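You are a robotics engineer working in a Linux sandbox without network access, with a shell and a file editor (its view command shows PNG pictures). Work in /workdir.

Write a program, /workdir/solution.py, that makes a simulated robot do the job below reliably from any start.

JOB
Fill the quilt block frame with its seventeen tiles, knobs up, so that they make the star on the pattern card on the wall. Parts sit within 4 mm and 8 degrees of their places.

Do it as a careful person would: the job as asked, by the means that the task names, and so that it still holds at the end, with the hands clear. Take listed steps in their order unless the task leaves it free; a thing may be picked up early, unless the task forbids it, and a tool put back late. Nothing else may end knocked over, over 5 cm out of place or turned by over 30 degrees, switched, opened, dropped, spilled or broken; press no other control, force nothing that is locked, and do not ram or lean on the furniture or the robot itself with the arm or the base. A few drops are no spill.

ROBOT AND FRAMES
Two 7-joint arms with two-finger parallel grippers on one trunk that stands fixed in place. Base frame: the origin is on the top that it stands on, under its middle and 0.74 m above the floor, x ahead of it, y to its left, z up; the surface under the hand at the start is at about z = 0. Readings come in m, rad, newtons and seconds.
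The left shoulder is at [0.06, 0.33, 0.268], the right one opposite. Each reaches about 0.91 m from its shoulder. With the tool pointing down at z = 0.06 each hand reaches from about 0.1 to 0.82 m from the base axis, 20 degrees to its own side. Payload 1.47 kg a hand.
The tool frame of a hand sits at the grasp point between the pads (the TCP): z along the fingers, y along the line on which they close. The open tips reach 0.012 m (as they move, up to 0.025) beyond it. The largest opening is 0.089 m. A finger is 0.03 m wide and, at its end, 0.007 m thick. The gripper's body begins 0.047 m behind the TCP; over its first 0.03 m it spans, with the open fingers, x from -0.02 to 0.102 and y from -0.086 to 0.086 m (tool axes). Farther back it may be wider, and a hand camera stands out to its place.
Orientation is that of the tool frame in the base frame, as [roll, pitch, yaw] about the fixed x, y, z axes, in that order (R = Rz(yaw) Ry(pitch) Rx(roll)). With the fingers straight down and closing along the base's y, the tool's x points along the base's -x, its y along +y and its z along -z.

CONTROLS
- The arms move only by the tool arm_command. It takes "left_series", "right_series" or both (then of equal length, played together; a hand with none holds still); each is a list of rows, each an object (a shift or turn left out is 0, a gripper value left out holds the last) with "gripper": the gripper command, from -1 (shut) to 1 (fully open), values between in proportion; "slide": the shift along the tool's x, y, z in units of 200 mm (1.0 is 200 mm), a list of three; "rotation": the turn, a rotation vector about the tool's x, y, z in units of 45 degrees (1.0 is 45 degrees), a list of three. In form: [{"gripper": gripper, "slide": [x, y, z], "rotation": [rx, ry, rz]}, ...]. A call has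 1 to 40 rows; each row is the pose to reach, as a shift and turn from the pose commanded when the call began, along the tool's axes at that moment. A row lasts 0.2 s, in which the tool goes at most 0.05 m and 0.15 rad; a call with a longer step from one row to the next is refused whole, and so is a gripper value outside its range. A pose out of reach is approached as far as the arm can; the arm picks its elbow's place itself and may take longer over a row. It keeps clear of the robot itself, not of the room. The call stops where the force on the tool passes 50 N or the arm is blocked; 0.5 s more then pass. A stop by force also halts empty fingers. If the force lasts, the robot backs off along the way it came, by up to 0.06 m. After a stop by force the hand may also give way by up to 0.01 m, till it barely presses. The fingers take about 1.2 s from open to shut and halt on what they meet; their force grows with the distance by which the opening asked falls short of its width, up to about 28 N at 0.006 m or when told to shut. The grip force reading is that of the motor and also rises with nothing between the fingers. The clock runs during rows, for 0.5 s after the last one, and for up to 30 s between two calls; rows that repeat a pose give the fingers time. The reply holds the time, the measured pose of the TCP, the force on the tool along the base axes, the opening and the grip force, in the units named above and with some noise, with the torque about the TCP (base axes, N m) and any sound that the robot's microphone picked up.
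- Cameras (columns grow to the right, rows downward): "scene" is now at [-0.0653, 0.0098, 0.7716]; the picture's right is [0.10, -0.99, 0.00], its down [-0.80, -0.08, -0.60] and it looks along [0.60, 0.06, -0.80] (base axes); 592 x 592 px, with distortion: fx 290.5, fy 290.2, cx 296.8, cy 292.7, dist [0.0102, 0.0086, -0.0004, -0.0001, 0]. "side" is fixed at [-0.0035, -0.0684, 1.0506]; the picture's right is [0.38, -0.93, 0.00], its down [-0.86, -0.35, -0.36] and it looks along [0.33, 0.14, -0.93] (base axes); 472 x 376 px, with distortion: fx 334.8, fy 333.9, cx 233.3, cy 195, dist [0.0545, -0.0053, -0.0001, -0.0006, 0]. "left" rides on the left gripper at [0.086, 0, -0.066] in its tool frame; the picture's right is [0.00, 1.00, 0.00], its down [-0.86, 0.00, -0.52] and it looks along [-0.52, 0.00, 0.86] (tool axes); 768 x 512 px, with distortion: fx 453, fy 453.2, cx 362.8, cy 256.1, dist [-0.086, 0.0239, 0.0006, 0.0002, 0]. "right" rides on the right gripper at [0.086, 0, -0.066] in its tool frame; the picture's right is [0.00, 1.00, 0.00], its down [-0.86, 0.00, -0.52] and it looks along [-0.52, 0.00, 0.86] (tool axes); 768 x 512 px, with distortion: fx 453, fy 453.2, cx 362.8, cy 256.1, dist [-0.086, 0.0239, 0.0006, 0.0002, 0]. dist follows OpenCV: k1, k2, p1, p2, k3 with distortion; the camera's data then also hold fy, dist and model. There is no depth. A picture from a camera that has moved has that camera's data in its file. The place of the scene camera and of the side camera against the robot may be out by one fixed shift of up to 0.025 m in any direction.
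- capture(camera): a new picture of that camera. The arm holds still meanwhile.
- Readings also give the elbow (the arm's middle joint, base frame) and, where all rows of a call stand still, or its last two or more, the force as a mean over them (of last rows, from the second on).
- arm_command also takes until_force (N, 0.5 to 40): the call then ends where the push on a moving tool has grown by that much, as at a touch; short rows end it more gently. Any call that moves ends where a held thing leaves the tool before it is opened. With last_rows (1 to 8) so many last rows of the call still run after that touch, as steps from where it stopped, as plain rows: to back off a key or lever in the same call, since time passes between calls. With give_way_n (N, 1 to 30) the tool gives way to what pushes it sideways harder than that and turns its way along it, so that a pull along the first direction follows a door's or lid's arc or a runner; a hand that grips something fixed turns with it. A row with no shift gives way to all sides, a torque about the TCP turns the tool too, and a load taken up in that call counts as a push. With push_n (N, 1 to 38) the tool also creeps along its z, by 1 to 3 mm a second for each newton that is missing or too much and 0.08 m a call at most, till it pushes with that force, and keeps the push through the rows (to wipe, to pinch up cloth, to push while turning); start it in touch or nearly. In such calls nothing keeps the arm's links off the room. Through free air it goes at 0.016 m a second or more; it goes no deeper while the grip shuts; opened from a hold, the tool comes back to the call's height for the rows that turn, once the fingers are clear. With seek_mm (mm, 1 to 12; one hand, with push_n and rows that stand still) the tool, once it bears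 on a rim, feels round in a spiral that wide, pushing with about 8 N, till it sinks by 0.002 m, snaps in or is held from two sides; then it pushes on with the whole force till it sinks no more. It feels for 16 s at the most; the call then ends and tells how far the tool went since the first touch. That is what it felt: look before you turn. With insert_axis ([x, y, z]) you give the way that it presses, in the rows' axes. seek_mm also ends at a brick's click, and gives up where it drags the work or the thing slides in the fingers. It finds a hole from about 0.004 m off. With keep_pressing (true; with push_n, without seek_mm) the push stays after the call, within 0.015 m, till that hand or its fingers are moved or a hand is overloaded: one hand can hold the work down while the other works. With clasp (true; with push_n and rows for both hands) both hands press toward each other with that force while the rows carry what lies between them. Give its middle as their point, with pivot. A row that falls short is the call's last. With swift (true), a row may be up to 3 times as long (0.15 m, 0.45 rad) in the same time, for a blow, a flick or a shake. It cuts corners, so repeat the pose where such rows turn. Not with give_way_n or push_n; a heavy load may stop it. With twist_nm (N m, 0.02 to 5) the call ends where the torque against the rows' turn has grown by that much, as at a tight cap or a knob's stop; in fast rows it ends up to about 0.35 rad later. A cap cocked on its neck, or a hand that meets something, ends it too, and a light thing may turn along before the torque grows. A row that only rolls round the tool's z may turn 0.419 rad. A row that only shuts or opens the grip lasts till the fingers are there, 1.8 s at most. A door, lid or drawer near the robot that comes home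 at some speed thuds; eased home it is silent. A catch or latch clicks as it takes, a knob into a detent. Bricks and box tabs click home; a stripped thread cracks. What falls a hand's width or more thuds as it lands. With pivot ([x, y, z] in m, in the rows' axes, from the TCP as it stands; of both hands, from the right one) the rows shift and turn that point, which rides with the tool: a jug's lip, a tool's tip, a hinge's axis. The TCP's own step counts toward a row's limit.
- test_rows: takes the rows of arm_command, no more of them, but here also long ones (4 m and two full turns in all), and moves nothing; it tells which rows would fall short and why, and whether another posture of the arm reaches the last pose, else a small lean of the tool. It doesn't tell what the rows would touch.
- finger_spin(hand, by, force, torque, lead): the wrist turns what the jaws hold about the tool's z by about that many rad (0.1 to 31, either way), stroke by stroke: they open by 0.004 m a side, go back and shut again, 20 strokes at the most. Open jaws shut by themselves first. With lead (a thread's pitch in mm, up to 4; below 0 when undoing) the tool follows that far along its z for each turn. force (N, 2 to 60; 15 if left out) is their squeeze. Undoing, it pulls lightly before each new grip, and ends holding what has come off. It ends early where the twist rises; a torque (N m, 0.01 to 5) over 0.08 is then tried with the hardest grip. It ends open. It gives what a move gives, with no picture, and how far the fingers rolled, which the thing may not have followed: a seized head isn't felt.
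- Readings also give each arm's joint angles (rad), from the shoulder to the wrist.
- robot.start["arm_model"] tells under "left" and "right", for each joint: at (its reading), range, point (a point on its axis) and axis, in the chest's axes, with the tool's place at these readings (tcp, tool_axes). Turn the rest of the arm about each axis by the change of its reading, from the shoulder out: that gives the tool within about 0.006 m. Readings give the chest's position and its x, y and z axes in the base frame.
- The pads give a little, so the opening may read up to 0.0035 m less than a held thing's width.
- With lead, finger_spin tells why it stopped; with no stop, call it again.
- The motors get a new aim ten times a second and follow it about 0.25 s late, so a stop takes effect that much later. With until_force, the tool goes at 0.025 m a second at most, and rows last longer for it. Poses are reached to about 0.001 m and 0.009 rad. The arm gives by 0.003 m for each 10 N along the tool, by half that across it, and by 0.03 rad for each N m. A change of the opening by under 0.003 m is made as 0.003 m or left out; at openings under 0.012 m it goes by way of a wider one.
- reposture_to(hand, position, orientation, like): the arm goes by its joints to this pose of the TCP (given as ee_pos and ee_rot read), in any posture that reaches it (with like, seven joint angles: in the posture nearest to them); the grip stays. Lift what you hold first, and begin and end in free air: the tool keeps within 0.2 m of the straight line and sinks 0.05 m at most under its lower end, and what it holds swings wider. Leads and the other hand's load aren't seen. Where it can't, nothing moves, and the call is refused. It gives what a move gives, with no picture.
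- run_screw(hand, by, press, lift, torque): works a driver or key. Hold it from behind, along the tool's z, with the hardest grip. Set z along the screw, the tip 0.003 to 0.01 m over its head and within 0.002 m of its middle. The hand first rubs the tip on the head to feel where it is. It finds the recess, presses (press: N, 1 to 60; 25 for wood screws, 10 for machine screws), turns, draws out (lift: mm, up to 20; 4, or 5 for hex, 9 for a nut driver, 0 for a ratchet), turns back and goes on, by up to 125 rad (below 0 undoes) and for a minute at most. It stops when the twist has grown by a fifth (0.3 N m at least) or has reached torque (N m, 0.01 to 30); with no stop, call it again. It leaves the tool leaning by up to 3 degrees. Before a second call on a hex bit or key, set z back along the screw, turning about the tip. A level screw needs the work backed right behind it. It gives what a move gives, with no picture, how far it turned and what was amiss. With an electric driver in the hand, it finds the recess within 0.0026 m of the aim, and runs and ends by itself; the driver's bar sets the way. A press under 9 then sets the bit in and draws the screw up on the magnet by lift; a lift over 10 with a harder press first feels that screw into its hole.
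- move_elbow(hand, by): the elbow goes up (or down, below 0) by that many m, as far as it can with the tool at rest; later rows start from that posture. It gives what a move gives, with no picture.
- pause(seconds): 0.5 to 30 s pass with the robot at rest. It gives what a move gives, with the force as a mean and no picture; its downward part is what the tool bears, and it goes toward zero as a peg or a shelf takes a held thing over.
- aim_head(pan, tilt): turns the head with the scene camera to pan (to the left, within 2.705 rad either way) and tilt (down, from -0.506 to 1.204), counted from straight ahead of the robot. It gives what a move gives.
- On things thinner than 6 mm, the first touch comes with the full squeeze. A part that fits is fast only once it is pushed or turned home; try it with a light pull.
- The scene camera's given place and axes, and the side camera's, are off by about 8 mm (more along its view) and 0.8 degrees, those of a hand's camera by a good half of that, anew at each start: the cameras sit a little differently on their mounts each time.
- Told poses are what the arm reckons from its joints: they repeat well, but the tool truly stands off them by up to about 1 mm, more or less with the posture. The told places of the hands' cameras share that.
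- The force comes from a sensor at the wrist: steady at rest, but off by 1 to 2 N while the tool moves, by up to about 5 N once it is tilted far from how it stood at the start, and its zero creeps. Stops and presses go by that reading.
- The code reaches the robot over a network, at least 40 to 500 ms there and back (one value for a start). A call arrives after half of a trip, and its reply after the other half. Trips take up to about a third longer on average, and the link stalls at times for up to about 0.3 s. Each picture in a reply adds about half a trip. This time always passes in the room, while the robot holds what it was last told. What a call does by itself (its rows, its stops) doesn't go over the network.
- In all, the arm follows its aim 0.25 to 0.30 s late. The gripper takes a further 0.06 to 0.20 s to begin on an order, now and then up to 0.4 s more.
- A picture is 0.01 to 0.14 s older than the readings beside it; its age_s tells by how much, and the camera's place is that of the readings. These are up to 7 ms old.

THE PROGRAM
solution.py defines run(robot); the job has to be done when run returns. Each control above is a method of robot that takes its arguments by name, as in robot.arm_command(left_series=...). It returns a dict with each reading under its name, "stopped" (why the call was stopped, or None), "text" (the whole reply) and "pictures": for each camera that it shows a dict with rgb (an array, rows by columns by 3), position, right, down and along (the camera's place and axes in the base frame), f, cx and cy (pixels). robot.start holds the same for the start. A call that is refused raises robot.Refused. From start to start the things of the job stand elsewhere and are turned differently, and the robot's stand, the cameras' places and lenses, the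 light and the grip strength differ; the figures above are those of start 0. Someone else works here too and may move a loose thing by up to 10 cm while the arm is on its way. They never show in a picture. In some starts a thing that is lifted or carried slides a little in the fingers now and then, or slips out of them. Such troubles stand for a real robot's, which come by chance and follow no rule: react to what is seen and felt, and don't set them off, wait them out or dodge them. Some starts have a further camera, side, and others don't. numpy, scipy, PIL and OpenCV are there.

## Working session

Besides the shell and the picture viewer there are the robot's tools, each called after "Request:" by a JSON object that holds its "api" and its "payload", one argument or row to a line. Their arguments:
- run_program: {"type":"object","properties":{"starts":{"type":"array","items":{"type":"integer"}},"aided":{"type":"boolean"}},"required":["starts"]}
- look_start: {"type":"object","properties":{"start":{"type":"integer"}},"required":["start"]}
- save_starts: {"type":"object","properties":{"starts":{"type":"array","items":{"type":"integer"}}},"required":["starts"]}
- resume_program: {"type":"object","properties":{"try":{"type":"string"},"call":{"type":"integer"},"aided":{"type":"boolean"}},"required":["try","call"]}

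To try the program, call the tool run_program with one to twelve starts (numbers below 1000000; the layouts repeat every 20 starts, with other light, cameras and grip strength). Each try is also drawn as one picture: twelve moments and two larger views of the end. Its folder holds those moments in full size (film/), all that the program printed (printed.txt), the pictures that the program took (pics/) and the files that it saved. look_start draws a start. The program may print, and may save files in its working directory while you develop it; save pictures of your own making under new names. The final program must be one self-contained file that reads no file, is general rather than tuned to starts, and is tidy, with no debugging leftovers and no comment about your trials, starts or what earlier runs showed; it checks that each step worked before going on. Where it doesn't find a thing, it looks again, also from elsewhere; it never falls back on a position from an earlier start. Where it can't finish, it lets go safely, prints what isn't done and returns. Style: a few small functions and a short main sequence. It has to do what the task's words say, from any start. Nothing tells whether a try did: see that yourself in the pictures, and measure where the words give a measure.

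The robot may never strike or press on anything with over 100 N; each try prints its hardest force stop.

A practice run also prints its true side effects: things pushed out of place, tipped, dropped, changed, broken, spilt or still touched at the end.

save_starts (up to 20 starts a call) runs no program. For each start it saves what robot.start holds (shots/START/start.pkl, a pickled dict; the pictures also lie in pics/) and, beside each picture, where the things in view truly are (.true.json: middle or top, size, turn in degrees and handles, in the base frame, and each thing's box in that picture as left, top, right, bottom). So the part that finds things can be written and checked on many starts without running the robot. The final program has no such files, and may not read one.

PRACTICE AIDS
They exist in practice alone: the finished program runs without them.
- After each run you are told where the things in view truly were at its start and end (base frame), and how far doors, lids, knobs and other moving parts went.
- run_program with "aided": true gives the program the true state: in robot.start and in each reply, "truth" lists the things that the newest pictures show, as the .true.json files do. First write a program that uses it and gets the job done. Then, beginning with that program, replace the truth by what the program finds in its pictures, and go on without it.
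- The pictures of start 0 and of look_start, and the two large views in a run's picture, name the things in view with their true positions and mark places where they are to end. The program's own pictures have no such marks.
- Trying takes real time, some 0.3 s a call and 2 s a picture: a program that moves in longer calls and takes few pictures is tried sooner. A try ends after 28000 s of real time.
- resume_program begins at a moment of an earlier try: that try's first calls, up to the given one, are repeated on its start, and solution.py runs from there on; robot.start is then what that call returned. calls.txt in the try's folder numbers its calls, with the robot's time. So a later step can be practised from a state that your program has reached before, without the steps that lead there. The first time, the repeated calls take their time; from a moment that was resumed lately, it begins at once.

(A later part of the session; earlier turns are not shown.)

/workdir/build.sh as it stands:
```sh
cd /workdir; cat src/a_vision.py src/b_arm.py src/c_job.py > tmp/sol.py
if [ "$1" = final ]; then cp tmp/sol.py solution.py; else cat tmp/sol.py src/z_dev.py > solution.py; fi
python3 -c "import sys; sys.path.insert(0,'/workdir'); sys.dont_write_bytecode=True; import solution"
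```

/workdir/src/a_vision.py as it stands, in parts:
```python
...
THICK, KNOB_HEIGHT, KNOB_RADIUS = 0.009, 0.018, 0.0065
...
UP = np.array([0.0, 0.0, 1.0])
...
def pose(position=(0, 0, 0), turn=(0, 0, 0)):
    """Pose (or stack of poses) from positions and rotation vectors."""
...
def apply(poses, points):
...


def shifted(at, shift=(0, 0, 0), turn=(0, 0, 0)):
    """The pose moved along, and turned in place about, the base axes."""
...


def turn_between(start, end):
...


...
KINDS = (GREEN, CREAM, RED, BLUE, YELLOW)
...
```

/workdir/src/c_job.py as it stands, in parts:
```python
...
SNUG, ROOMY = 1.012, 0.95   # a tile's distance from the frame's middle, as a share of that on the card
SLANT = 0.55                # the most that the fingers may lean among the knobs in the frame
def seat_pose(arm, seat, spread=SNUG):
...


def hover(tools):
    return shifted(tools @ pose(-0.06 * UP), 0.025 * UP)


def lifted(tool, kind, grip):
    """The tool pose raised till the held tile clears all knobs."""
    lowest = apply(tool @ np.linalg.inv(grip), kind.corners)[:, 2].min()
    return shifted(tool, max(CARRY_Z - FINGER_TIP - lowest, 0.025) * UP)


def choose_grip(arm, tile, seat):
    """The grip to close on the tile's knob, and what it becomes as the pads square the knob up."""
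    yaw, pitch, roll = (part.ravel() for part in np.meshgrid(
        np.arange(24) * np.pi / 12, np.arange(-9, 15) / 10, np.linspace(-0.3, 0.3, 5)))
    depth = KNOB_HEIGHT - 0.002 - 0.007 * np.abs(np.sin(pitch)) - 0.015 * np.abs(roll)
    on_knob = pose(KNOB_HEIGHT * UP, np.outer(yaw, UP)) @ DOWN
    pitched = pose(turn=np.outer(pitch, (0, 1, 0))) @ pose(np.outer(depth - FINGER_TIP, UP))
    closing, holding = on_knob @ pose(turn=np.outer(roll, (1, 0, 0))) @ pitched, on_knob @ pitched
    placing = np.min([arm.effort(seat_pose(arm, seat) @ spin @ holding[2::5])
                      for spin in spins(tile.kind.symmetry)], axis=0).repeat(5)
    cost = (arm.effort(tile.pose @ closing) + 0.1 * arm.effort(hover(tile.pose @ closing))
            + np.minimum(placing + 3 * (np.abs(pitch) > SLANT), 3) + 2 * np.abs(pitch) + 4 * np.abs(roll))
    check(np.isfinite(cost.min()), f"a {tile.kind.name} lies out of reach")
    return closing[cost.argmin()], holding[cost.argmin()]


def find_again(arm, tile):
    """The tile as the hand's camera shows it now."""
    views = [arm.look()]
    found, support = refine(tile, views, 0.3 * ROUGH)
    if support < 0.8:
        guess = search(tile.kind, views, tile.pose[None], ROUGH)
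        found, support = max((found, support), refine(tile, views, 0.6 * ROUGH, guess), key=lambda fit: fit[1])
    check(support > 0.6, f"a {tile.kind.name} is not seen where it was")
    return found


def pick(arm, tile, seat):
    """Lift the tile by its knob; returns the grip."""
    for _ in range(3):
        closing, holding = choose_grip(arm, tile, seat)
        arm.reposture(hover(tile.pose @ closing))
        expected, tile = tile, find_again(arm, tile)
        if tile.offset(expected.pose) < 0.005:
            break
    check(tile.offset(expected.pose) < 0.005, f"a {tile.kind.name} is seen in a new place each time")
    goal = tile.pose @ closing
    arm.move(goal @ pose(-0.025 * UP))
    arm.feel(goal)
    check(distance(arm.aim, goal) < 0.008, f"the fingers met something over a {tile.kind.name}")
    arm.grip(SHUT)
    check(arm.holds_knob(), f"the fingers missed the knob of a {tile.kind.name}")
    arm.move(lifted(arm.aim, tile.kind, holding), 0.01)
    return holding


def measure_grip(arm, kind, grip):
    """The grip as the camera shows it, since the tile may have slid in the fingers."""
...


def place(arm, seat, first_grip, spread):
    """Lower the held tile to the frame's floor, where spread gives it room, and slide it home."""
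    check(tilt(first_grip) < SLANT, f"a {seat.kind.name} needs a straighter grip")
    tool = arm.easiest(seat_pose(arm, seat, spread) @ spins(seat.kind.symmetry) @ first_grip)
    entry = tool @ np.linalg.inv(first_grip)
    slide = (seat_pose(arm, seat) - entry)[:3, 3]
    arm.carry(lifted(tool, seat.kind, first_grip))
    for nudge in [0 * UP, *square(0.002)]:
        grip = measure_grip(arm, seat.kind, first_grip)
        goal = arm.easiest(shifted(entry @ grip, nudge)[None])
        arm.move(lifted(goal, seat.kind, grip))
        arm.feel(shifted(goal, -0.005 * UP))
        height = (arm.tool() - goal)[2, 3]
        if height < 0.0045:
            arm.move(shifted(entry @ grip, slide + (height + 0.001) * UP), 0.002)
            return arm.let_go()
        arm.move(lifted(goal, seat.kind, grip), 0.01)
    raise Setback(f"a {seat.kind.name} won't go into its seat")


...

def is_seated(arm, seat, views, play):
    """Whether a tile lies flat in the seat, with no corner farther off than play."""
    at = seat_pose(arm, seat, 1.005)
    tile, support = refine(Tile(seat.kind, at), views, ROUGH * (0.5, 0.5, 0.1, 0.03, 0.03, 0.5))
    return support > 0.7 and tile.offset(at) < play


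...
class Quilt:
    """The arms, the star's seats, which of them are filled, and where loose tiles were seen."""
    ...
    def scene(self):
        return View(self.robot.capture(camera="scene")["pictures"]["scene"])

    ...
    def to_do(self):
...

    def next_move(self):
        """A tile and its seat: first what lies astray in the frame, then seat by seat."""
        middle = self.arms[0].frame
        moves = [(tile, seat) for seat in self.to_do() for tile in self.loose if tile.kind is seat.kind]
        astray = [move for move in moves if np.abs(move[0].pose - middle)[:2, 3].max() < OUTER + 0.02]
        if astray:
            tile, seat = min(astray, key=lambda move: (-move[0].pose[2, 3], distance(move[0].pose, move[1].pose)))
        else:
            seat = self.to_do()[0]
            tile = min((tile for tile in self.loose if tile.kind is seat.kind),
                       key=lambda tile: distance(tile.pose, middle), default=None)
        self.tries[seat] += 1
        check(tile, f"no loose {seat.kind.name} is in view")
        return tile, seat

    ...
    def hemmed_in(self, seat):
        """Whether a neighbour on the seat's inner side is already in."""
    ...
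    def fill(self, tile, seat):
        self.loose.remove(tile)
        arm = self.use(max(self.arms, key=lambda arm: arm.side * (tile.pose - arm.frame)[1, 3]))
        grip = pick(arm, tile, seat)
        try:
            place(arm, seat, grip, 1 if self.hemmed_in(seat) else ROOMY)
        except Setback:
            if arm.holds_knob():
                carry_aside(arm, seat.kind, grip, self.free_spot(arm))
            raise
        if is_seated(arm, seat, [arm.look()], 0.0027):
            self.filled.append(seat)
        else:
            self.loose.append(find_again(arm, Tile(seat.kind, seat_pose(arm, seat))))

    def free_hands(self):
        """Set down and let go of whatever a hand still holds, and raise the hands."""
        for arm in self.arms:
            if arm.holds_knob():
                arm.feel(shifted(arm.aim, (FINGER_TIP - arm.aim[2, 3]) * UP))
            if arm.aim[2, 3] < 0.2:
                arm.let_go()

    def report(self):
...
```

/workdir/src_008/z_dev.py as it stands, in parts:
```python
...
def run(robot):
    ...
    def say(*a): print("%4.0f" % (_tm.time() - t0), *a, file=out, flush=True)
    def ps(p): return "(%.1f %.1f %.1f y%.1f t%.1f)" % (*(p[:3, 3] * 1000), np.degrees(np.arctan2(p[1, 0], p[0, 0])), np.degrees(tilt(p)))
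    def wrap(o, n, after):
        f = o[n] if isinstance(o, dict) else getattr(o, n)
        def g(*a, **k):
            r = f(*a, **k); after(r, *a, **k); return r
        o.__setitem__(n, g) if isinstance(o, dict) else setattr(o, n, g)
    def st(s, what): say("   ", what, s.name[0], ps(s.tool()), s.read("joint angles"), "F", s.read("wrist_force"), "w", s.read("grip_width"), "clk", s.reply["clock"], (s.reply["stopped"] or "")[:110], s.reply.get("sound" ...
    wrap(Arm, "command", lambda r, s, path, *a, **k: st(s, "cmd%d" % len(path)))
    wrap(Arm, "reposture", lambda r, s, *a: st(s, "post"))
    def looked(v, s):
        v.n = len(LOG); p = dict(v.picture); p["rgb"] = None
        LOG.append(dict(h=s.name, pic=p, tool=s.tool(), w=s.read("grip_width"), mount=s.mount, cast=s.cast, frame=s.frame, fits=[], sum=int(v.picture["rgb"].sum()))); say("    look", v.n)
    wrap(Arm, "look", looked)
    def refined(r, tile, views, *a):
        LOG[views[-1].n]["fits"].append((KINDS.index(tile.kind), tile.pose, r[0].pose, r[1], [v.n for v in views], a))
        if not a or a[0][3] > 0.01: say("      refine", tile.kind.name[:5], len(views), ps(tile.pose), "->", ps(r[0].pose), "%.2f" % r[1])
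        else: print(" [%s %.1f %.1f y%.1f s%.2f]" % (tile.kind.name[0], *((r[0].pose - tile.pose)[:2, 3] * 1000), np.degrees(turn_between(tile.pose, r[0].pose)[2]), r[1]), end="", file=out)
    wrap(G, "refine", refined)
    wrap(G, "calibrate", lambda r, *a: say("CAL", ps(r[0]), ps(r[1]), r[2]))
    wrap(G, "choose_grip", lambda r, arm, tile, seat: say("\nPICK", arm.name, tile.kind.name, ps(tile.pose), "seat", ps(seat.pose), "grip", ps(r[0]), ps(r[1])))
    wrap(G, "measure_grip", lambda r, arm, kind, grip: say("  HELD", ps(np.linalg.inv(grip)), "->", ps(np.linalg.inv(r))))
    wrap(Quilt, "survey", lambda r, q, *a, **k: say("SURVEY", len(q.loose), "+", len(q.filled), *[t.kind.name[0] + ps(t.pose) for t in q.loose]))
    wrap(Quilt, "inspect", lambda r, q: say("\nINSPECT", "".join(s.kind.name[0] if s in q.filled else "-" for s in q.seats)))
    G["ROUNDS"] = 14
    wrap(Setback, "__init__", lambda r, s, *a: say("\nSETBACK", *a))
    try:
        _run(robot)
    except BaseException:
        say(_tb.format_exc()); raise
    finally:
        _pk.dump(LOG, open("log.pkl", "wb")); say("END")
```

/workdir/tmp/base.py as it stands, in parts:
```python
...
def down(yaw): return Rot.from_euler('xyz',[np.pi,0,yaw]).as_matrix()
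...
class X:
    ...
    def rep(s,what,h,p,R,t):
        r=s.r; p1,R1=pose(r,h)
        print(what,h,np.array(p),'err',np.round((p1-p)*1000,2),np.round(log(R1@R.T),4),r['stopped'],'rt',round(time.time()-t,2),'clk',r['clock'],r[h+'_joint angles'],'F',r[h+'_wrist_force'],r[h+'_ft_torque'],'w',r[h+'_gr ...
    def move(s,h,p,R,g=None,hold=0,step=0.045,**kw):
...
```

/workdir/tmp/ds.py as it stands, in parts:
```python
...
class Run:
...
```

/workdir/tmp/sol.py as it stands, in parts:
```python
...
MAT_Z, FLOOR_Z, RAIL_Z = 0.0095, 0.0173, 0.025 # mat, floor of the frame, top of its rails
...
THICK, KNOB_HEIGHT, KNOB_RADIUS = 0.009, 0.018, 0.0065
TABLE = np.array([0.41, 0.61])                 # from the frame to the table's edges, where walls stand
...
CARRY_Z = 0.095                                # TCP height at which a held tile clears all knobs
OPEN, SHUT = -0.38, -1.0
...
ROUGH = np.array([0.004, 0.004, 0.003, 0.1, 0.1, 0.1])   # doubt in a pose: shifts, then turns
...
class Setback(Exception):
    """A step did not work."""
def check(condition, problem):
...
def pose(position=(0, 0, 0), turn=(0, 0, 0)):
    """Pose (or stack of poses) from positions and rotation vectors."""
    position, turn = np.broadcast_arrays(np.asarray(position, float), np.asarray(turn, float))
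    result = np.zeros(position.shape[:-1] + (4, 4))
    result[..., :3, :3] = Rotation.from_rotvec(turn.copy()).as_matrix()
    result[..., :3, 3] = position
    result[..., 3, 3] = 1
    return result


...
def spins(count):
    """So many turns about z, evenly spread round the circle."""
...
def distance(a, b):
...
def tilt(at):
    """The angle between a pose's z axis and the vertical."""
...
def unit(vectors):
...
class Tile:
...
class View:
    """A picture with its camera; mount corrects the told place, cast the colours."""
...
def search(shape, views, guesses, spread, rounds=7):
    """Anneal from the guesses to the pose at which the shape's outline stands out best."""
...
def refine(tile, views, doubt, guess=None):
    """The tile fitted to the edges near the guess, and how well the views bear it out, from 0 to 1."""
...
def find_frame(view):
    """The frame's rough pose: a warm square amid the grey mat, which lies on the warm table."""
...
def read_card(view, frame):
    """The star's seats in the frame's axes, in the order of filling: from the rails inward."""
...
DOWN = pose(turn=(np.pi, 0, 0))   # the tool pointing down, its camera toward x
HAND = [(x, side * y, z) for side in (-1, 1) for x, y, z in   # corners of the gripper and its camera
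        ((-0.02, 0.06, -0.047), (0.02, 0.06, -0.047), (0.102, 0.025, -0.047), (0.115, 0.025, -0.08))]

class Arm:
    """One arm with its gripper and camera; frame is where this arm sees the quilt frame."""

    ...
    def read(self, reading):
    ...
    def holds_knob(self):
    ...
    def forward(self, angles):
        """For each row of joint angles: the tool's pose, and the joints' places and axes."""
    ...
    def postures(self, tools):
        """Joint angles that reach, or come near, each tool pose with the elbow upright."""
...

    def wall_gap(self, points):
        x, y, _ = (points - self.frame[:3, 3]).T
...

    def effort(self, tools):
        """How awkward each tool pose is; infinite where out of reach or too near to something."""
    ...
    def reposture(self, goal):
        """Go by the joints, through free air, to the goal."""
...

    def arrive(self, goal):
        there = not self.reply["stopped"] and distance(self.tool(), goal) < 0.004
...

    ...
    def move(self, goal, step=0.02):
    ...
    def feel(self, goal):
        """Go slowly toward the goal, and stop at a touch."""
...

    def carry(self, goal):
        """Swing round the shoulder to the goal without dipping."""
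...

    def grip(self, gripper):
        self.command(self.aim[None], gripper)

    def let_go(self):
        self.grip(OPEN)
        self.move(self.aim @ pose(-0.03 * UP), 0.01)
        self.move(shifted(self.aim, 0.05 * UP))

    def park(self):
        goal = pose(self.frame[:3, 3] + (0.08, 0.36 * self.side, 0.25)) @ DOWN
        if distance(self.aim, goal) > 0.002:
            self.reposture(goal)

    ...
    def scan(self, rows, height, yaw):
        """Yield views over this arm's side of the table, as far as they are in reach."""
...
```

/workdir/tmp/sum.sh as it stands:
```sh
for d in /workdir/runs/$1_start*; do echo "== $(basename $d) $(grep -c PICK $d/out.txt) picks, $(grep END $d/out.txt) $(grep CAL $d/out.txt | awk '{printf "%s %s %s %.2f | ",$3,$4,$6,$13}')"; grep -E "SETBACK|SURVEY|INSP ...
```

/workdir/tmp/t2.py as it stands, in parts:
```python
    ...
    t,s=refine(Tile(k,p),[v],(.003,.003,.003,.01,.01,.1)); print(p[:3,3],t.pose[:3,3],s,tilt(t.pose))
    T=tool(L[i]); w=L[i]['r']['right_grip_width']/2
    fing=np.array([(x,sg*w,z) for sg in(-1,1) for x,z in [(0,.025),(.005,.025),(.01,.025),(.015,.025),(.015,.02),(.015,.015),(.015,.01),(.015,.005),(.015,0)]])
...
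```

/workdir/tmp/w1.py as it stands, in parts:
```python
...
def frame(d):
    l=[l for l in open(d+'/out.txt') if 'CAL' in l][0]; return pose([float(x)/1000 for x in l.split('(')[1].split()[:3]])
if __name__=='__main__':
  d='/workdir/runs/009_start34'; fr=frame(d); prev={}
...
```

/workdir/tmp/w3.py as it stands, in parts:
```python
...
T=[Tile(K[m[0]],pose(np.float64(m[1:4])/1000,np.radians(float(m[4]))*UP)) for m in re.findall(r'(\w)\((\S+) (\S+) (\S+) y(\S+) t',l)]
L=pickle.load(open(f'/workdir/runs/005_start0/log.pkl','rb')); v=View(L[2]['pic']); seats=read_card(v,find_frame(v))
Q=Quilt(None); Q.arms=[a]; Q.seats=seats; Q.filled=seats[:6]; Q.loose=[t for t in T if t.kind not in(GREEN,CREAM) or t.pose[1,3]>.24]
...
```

```bash
cd /workdir/tmp; sh sum.sh 009 | grep -v "^==" | sed "s/the left arm can't reach there safely;//g" | cut -c1-200 | sed -n '4,5p'; python3 u8.py 009_start27 009_start29 | cut -c1-200; grep -A42 "PICK left yellow" ../runs/009_start27/out.txt | grep -E "HELD|cmd17" | sed -E 's/\[[^]]*\] F/F/; s/ w 0.*//; s/ +/ /g; s/HELD.*->/H/' | cut -c5- | head -14; for d in ../runs/009*; do echo -n "$(grep -c HELD $d/out.txt)/$(grep -c PICK $d/out.txt) "; done
```

```text
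[17 + 0];the fingers missed the knob of a cream triangle;ggggccc----------;[10 + 7];a yellow square won't go into its seat;ggggccccbbbbrrrr-;[1 + 16];ggggccccbbbbrrrry;
[17 + 0];a yellow square won't go into its seat;ggggccccbbbbrrrr-;[1 + 16];ggggccccbbbbrrrry;
009_start27 48  g0.6/98 g0.6/98 g0.3/100 g0.4/100 c0.4/100 c0.4/100 c0.6/100 - - - - - - - - - -
009_start27 96  g0.4/100 g0.5/100 g0.4/100 g0.5/100 c0.5/98 c0.7/96 c0.9/98 c1.0/97 b1.8/100 b1.4/98 b1.2/100 b1.4/100 r1.2/100 r1.0/98 r0.6/97 r1.6/99 -
009_start27 115  g0.6/100 g0.5/100 g0.3/100 g0.6/100 c0.5/98 c0.6/95 c0.8/95 c1.0/97 b1.5/100 b0.5/100 b1.2/100 b1.2/100 r1.2/100 r1.1/98 r0.7/99 r1.5/96 y1.3/99
   placed  g0.4/100 g0.6/98 g0.4/100 g0.4/100 c0.6/100 c0.3/100 c0.6/100 c0.5/100 b1.2/100 b2.3/100 b1.4/100 b0.8/100 r0.6/100 r1.1/100 r0.5/100 r1.6/100 y1.6/100
009_start29 80  g0.6/100 g0.6/99 g0.6/100 g0.6/100 c0.2/100 c0.7/95 c0.7/97 c1.0/98 b1.2/100 b1.1/100 b0.9/98 b1.6/100 r1.1/100 r1.4/99 r1.0/100 r1.5/95 -
009_start29 98  g0.7/100 g0.7/97 g0.6/99 g0.6/100 c0.3/99 c0.7/95 c0.7/97 c1.0/98 b1.2/100 b1.2/100 b0.8/98 b1.4/99 r1.2/100 r1.3/98 r1.1/100 r1.5/90 y0.9/100
   placed  g0.6/100 g0.4/100 g0.8/100 g0.7/100 c0.7/100 c0.5/98 c0.5/100 c1.1/100 b0.8/100 b1.3/100 b0.6/100 b1.5/100 r1.6/100 r1.8/100 r1.3/98 r1.6/100 y1.2/100
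 H (0.9 0.9 26.2 y-30.2 t0.5)
 cmd17 l (339.6 50.9 61.1 y-30.2 t0.6) F [0.5, 0.3, -1.4]
 H (0.2 0.1 26.7 y-30.2 t2.2)
 cmd17 l (341.0 48.8 59.6 y-30.2 t2.1) F [0.3, 0.5, 0.0]
 H (-0.1 -0.3 25.8 y-29.5 t3.8)
 cmd17 l (339.8 50.5 59.3 y-29.4 t3.7) F [0.1, 0.7, 0.2]
 H (-0.0 -0.7 25.7 y-29.6 t4.0)
 cmd17 l (337.4 49.9 60.9 y-29.3 t4.2) F [1.0, 0.5, 0.2]
 H (0.0 -0.5 25.7 y-29.3 t4.3)
 cmd17 l (337.4 47.9 61.7 y-29.4 t4.3) F [0.6, 0.7, -0.7]
 cmd17 l (339.6 409.3 96.9 y15.1 t0.2) F [0.6, 0.3, -1.2]
 cmd17 l (339.4 49.3 97.6 y-30.2 t0.1) F [0.4, 0.4, -1.3]
 H (0.7 0.2 27.1 y59.9 t0.2)
 cmd17 l (339.4 49.9 59.6 y-30.1 t0.3) F [0.6, 0.5, 0.0]
17/17 17/18 17/18 23/19 22/18 17/17 18/19 19/18 19/18 16/28 18/18 17/19 
```

```bash
cd /workdir/tmp; cat > w4.py <<'E'
# inner clearance left by the small triangles right after placing them (mm from the middle), and first in-hand offsets
from ds import *
H={}
for d in sorted(glob.glob('/workdir/runs/'+sys.argv[1])):
    R=Run(d.split('/')[-1]); o=''
    for n,l in enumerate(R.L):
        if not l['fits']: continue
        k,a,b,s,ns,dd=l['fits'][0]
        if l['tool'][2,3]<.2 and dd[0][3]<.01 and k in(2,3):
            c=apply(np.linalg.inv(l['frame'])@b,KINDS[k].corners); ax=np.abs(c.mean(0)[:2]).argmax(); o+=' %.1f'%(np.abs(c[:,ax]).min()*1000)
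        if l['w']<.02 and R.L[n-1]['w']>.02 and s>.8: H.setdefault(k,[]).append(np.r_[l['tool'][:3,:3].T@(b-a)[:3,3]*1000,np.degrees(l['tool'][:3,:3].T@turn_between(a,b))])
    print(d[-7:],o)
for k in H: print(KINDS[k].name[:5],np.mean(H[k],0),np.std(H[k],0))
E
python3 w4.py '009_*'; grep -E "PICK|HELD" ../runs/009_start32/out.txt | sed -E 's/ +/ /g; s/ seat.*//; s/HELD.*->/H/' | tail -4
```

```text
start24  51.8 52.2 51.1 52.2 52.3 51.0 51.5 51.7
start25  51.6 52.4 51.7 52.0 51.9 51.9 51.9 51.4
start26  52.0 51.5 50.5 51.6 51.4 52.0 51.9 51.6
start27  52.0 49.3 52.4 51.8 51.7 52.1 51.5 51.8
start29  51.9 50.7 52.0 52.2 52.1 51.9 50.2 50.5
start30  52.6 51.0 50.2 52.3 51.4 52.3 51.0 51.4
start31  53.1 52.3 51.7 51.3 51.9 50.3 51.0 51.0
start32  52.0 51.4 52.3 51.5 51.3 52.1 52.2 52.3
start33  52.2 52.1 52.1 50.8 50.6 52.0 51.0 51.5
start34  51.3 51.8 52.4 51.5 51.9 50.3 52.3 51.5
start35  52.2 51.2 51.9 51.0 51.6 51.5 52.4 52.2
start37  51.6 50.1 52.2 51.3 51.4 51.4 51.7 52.5
green [ 0.06  0.12  0.1  -0.01  0.04  0.  ] [0.42 0.38 0.3  0.33 0.36 0.18]
cream [-0.24  0.14 -0.07  0.07 -0.29  0.02] [0.54 0.39 0.29 0.47 1.02 0.37]
blue  [ 0.14  0.02  0.07 -0.04 -0.09 -0.05] [0.41 0.36 0.23 0.21 0.42 0.33]
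red t [ 0.18  0.13 -0.02  0.01 -0.16 -0.01] [0.38 0.34 0.24 0.17 0.26 0.22]
yello [ 0.23  0.32 -0.47  0.   -0.22 -0.08] [0.4  0.35 0.35 0.14 0.2  0.11]
PICK right red triangle (292.9 -436.8 19.5 y165.5 t6.0)
 615 H (2.2 0.5 27.6 y149.9 t5.2)
PICK left yellow square (436.0 209.0 18.8 y0.1 t0.6)
 641 H (0.5 0.5 26.9 y-30.0 t0.2)
```

```bash
cd /workdir/tmp; cat > v3.py <<'E'
from t3 import *
from ds import Run
R1=Run('009_start34')
p=R1.L[57]['fits'][0][2]
r=R(); r.start=pickle.load(open(f'/workdir/shots/14/start.pkl','rb'))
a=Arm(r,'left'); a.frame=R1.L[12]['frame']; print(apply(np.linalg.inv(a.first_tool),a.joints[6:]))
def gaps(T):
    J=a.forward(a.postures(T))[1]; return a.wall_gap(J[:,3:4])*1000
for pit in np.arange(-12,13,1)/10:
  for ro in (0,):
    yaw=np.arange(72)*np.pi/36
    T=p@pose(KNOB_HEIGHT*UP,np.outer(yaw,UP))@DOWN@pose(turn=(0,pit,0))@pose(-.012*UP)
    e=a.effort(T); h=a.effort(hover(T)); i=(e+h).argmin(); ok=np.isfinite(e+h)
    if ok.any(): print(pit,ok.sum(),round(e[i],2),a.postures(T[[i]])[0].round(1),gaps(T)[ok].round(),gaps(shifted(T,.06*UP))[ok].round())
E
python3 v3.py
```

```text
[[-0.   -0.   -0.15]]
```

```bash
cd /workdir && cp -r src src_009 && python3 - <<'E'
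def sub(s,a,b):
    assert s.count(a)>=1,a
    return s.replace(a,b)
def between(s,a,b,new):
    i=s.index(a); j=s.index(b,i); return s[:i]+new+s[j:]
p='src/b_arm.py'; s=open(p).read()
s=between(s,"    def wall_gap(self","    def arrive(self",'''    def wall_gap(self, tools, joints):
        """The room between the walls and the elbow, wrist and hand."""
        x, y, _ = (np.hstack([joints[:, 3:], apply(tools, HAND)]) - self.frame[:3, 3]).transpose(2, 0, 1)
        return (np.minimum(TABLE[0] - x, TABLE[1] - np.abs(y)) - np.repeat((0.07, 0), (4, len(HAND)))).min(axis=1)

    def effort(self, tools):
        """How awkward each tool pose is; infinite where out of reach or too near to something."""
        angles = self.postures(tools)
        reached, joints, _ = self.forward(angles)
        hand, gap = apply(tools, HAND), self.wall_gap(tools, joints)
        margin = np.minimum(angles - self.limits[:, 0], self.limits[:, 1] - angles)
        safe = ((np.abs(reached - tools).max(axis=(1, 2)) < 0.001) & (margin.min(axis=1) > 0.04)
                & (margin[:, 6] > 0.15) & (margin[:, 4] > 1) & (angles[:, 5] > 0.2) & (gap > 0.022)
                & (np.linalg.norm((hand - self.joints[0])[..., :2], axis=2).min(axis=1) > 0.085)
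                & (hand[..., 2].min(axis=1) > FLOOR_Z + THICK + KNOB_HEIGHT))
        cramp = np.maximum(0.2 - margin, 0).sum(axis=1) + 3 * np.maximum(0.05 - gap, 0)
        return np.where(safe, 2 * tilt(tools) ** 2 + 0.05 * (angles[:, 4::2] ** 2).sum(axis=1) + 6 * cramp, np.inf)

    def easiest(self, tools, extra=0):
        cost = self.effort(tools) + extra
        check(np.isfinite(cost.min()), f"the {self.name} arm can't reach there safely")
        return tools[cost.argmin()]

    def travel(self, goal, splits=2):
        """Go by the joints to the goal; in parts if the direct way would sag or come near a wall."""
        angles = np.linspace(self.read("joint angles"), self.postures(goal[None])[0], 11)
        tools, joints, _ = self.forward(angles)
        room = np.minimum([tools[:, 2, 3], self.wall_gap(tools, joints)], [[0.12], [0.05]])
        if splits and (room.min(axis=1) < room[:, ::10].min(axis=1) - 0.004).any():
            inward = self.frame[:3, 3] + (0.08, 0.15 * self.side, 0) - tools[5, :3, 3]
            self.travel(shifted(tools[5], (*(0.3 * inward[:2]), tools[::10, 2, 3].mean() - tools[5, 2, 3])), splits - 1)
            return self.travel(goal, splits - 1)
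        self.reply = self.robot.reposture_to(
            hand=self.name, position=goal[:3, 3].tolist(), like=angles[-1].tolist(),
            orientation=Rotation.from_matrix(goal[:3, :3]).as_euler("xyz").tolist())
        self.arrive(goal)

''')
s=between(s,"    def carry(self, goal):","    def grip(self","")
s=between(s,"    def let_go(self):","    def park(self",'''    def let_go(self):
        """Open the fingers, and draw them back if they are down among the tiles."""
        self.grip(OPEN)
        if self.aim[2, 3] < CARRY_Z - 0.005:
            for goal in (self.aim @ pose(-0.03 * UP), hover(self.aim)):
                self.move(goal, 0.012)

''')
s=s.replace("self.reposture(","self.travel(")
s=sub(s,'''class Arm:''','''def hover(tools):
    """The poses from which the hand closes in on these."""
    return shifted(tools @ pose(-0.06 * UP), 0.025 * UP)


class Arm:''')
open(p,'w').write(s)

p='src/c_job.py'; s=open(p).read()
s=between(s,"def hover(tools):","def lifted(","")
s=s.replace("arm.reposture(","arm.travel(")
s=sub(s,'''def choose_grip(''','''def lifting_effort(arm, tools):
    return arm.effort(tools) + 0.2 * arm.effort(shifted(tools, 0.055 * UP))


def choose_grip(''')
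s=between(s,"    placing = np.min(","    check(np.isfinite(cost.min()), f\"a {tile",'''    placing = np.min([lifting_effort(arm, seat_pose(arm, seat) @ spin @ holding[2::5])
                      for spin in spins(tile.kind.symmetry)], axis=0).repeat(5)
    cost = (lifting_effort(arm, tile.pose @ closing) + 0.1 * arm.effort(hover(tile.pose @ closing))
            + np.minimum(placing + 3 * (np.abs(pitch) > SLANT), 3)
            + 2 * np.abs(pitch) + (4 + 10 * np.abs(pitch)) * np.abs(roll))
''')
s=between(s,"    if support < 0.8:\n","    check(support > 0.6",'''    for doubt in (ROUGH, 3 * ROUGH):
        if support < 0.85:
            other = refine(tile, views, 0.6 * doubt, search(tile.kind, views, tile.pose[None], doubt))
            found, support = other if other[1] > support + 0.03 else (found, support)
''')
s=between(s,"def place(arm","def is_seated(",'''def carry(arm, kind, grip, tools, extra=0):
    """Bring the held tile over the easiest of these tool poses; returns the tile's pose down there."""
    tool = arm.easiest(tools, lifting_effort(arm, tools) + extra)
    arm.travel(lifted(tool, kind, grip))
    return tool @ np.linalg.inv(grip)


def corner_first(kind, corner):
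    """A tile's way into a tight hole: dip one corner, snug it up to the neighbours, and level out."""
    out = unit(corner)
    lean = 0.007 / np.diff(np.sort(kind.corners @ out))[-1]
    dipped = pose(corner + 0.005 * UP, lean * np.cross(UP, out)) @ pose(-corner)
    return [pose(-0.004 * out) @ dipped, pose(0.002 * out) @ dipped, pose(0.001 * out)]


def place(arm, seat, first_grip, hemmed_in):
    """Lower the held tile to the frame's floor, a little inward if there is room, and slide it home."""
    kind = seat.kind
    check(tilt(first_grip) < SLANT, f"a {kind.name} needs a straighter grip")
    entries = seat_pose(arm, seat, 1 if hemmed_in else ROOMY) @ spins(kind.symmetry)
    entry = carry(arm, kind, first_grip, entries @ first_grip)
    slide = (seat_pose(arm, seat) - entry)[:3, 3]
    for corner in kind.corners[::-1]:
        grip = measure_grip(arm, kind, first_grip)
        path = entry @ (hemmed_in * corner_first(kind, corner) + [pose(-0.005 * UP)]) @ grip
        arm.move(arm.easiest(lifted(path[0], kind, grip)[None]))
        for goal in path:
            arm.feel(goal)
            if (arm.aim - goal)[2, 3] > 0.002:
                break
        height = (arm.tool() - entry @ grip)[2, 3]
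        if height < 0.0045:
            arm.move(shifted(entry @ grip, slide + (height + 0.001) * UP), 0.002)
            return arm.let_go()
        arm.move(lifted(arm.aim, kind, grip), 0.01)
    raise Setback(f"a {kind.name} won't go into its seat")


def carry_aside(arm, kind, grip, spot):
    """Bring the held tile over the spot, as level as the hand can set it down."""
    upright = unit(np.cross(grip[:3, 2], -UP)) * tilt(grip)
    eased = pose(turn=np.outer(np.linspace(0, 1, 16), upright)) @ grip
    tools = (pose(spot) @ spins(24)[:, None] @ eased).reshape(-1, 4, 4)
    carry(arm, kind, grip, tools, 20 * tilt(tools @ np.linalg.inv(grip)) ** 2)


''')
s=sub(s,"place(arm, seat, grip, 1 if self.hemmed_in(seat) else ROOMY)","place(arm, seat, grip, self.hemmed_in(seat))")
s=sub(s,'''            if arm.aim[2, 3] < 0.2:
                arm.let_go()
''','''            arm.let_go()
''')
open(p,'w').write(s)
p='src/z_dev.py'; s=open(p).read()
s=sub(s,'''    wrap(Arm, "reposture", lambda r, s, *a: st(s, "post"))
''','''    _arr = Arm.arrive
    def arrive(s, g):
        if _tb.extract_stack()[-2].name == "travel": st(s, "post")
        _arr(s, g)
    Arm.arrive = arrive
''')
s=sub(s,'''say("\\nSETBACK", *a))''','''say("\\nskip" if any(f.name == "scan" for f in _tb.extract_stack()) and "reach" in a[0] else "\\nSETBACK", *a))''')
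open(p,'w').write(s)
E
sh build.sh; cd tmp; cat > v4.py <<'E'
# kinematic dry run of the whole job with the surveyed tiles of earlier tries
from ds import *
import sol,re
L=pickle.load(open(f'/workdir/runs/005_start0/log.pkl','rb')); v=View(L[2]['pic']); SEATS=read_card(v,find_frame(v))
class Fake:
    Refused=KeyError
    def __init__(s,st):
        s.start=pickle.load(open(f'/workdir/shots/{st%20}/start.pkl','rb')); s.r={k:v for k,v in s.start.items() if k!='pictures'}; s.r['stopped']=None; s.gap=[]; s.dip=[]; s.n=0; s.base=[]
    def put(s,a,Q):
        T,J,_=a.forward(Q); n=a.name
        if s.n>2: s.gap.append(a.wall_gap(T,J).min())
        s.base.append(np.linalg.norm((apply(T,HAND)-a.joints[0])[...,:2],axis=2).min())
        s.r=dict(s.r); s.r[n+'_joint angles']=Q[-1]; s.r[n+'_ee_pos']=T[-1,:3,3]; s.r[n+'_ee_rot']=Rotation.from_matrix(T[-1,:3,:3]).as_euler('xyz'); return T
    def reposture_to(s,hand,position,like,orientation):
        a=s.A[hand]; s.n+=1; T=s.put(a,np.linspace(s.r[hand+'_joint angles'],like,30))
        P=np.vstack([HAND,[(0,0,.025)]]+([apply(np.linalg.inv(s.held[1]),s.held[0].corners-THICK*UP)] if s.held else []))
        s.dip.append(apply(T,P)[...,2].min()); return s.r
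    def arm_command(s,until_force=None,**k):
        (n,rows),=k.items(); a=s.A[n[:-7]]
        P=a.aim@pose(np.array([r['slide'] for r in rows])*.2,np.array([r['rotation'] for r in rows])*np.pi/4); s.put(a,a.postures(P))
        if 'gripper' in rows[0]: s.r[a.name+'_grip_width']=.013 if rows[0]['gripper']<-.9 else .028; s.held=s.held if rows[0]['gripper']<-.9 else None
        return s.r
sol.find_again=lambda arm,t:t; sol.is_seated=lambda *a:True; Arm.look=lambda s:None
_p=sol.pick
def dry(st,fr,tiles):
    r=Fake(st); r.held=None; Q=Quilt(r); Q.arms=[Arm(r,h) for h in('left','right')]; r.A={a.name:a for a in Q.arms}; Q.seats=SEATS; Q.loose=tiles; o=[]
    _c=choose_grip
    def cg(a,t,s):
        c,h=_c(a,t,s)
        if tilt(c)>.4: o.append('%s r%.2f p%.0f ro%.0f j7 %.1f'%(t.kind.name[0],np.linalg.norm((t.pose[:3,3]-a.joints[0])[:2]),np.degrees(tilt(h)),np.degrees(np.linalg.norm(turn_between(c,h))),a.postures((t.pose@c)[None])[0,6]))
        return c,h
    sol.choose_grip=cg
    def pk(a,t,s): g=_p(a,t,s); r.held=(t.kind,g); return g
    sol.pick=pk
    for a in Q.arms: a.frame=fr; a.grip(OPEN); a.park()
    for yaw in 2.4*np.arange(4):
        for rows,h in (((0.18,-0.08),0.25),((0.25,0.08,-0.1),0.14)): list(Q.arms[0].scan(rows,h,yaw)); Q.arms[0].park()
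    g0=min(r.gap); r.gap=[]; n0=r.n
    while Q.to_do():
        try: t,s=Q.next_move(); Q.fill(t,s)
        except Setback as e:
            if 'no loose' in str(e): continue
            o.append(str(e)[-22:])
            for a in Q.arms:
                if a.holds_knob():
                    p=a.aim@np.linalg.inv(r.held[1]); Q.loose.append(Tile(t.kind,pose((*p[:2,3],.0185)))); o.append('aside t%.0f'%np.degrees(tilt(p))); a.grip(OPEN)
    print(st,'gap %.0f %.0f low %.0f base %.0f posts %d'%(g0*1000,min(r.gap)*1000,min(r.dip)*1000,min(r.base)*1000,r.n-n0),' | '.join(o),flush=True)
if __name__=='__main__':
  for d in sorted(glob.glob('/workdir/runs/'+sys.argv[1])):
    R=Run(d.split('/')[-1]); T=[]
    for f in sorted((f for l in R.L[12:24] for f in l['fits'] if f[3]>.7 and len(f[4])>1),key=lambda f:-f[3]):
        if all(distance(f[2],t.pose)>.015 for t in T): T.append(Tile(KINDS[f[0]],f[2]))
    dry(int(d.split('start')[1]),R.L[12]['frame'],T)
E
time python3 v4.py '009_*'
```

```text
24 gap 27 25 low 61 base 90 posts 41 
25 gap 44 43 low 61 base 109 posts 43 c r0.18 p29 ro0 j7 0.5 | n't reach there safely | aside t5
26 gap 44 53 low 55 base 110 posts 41 c r0.16 p29 ro0 j7 0.2 | c r0.16 p23 ro0 j7 0.1
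27 gap 44 60 low 54 base 88 posts 39 c r0.14 p29 ro0 j7 0.1
29 gap 44 74 low 55 base 110 posts 39 c r0.14 p29 ro0 j7 -0.1
30 gap 44 63 low 61 base 87 posts 41 
31 gap 27 36 low 58 base 93 posts 41 c r0.13 p29 ro9 j7 -0.3
32 gap 44 45 low 59 base 110 posts 41 
33 gap 44 79 low 61 base 110 posts 37 c r0.14 p29 ro0 j7 -0.1
34 gap 27 28 low 58 base 88 posts 41 g r0.11 p23 ro9 j7 -0.4 | c r0.14 p40 ro0 j7 -2.8 | eeds a straighter grip | aside t8
35 gap 44 47 low 54 base 88 posts 39 b r0.16 p29 ro0 j7 0.3
37 gap 44 47 low 61 base 89 posts 43 g r0.13 p40 ro0 j7 0.1 | eeds a straighter grip | aside t11
real	1m39.376s
user	2m40.507s
sys	0m0.377s
```

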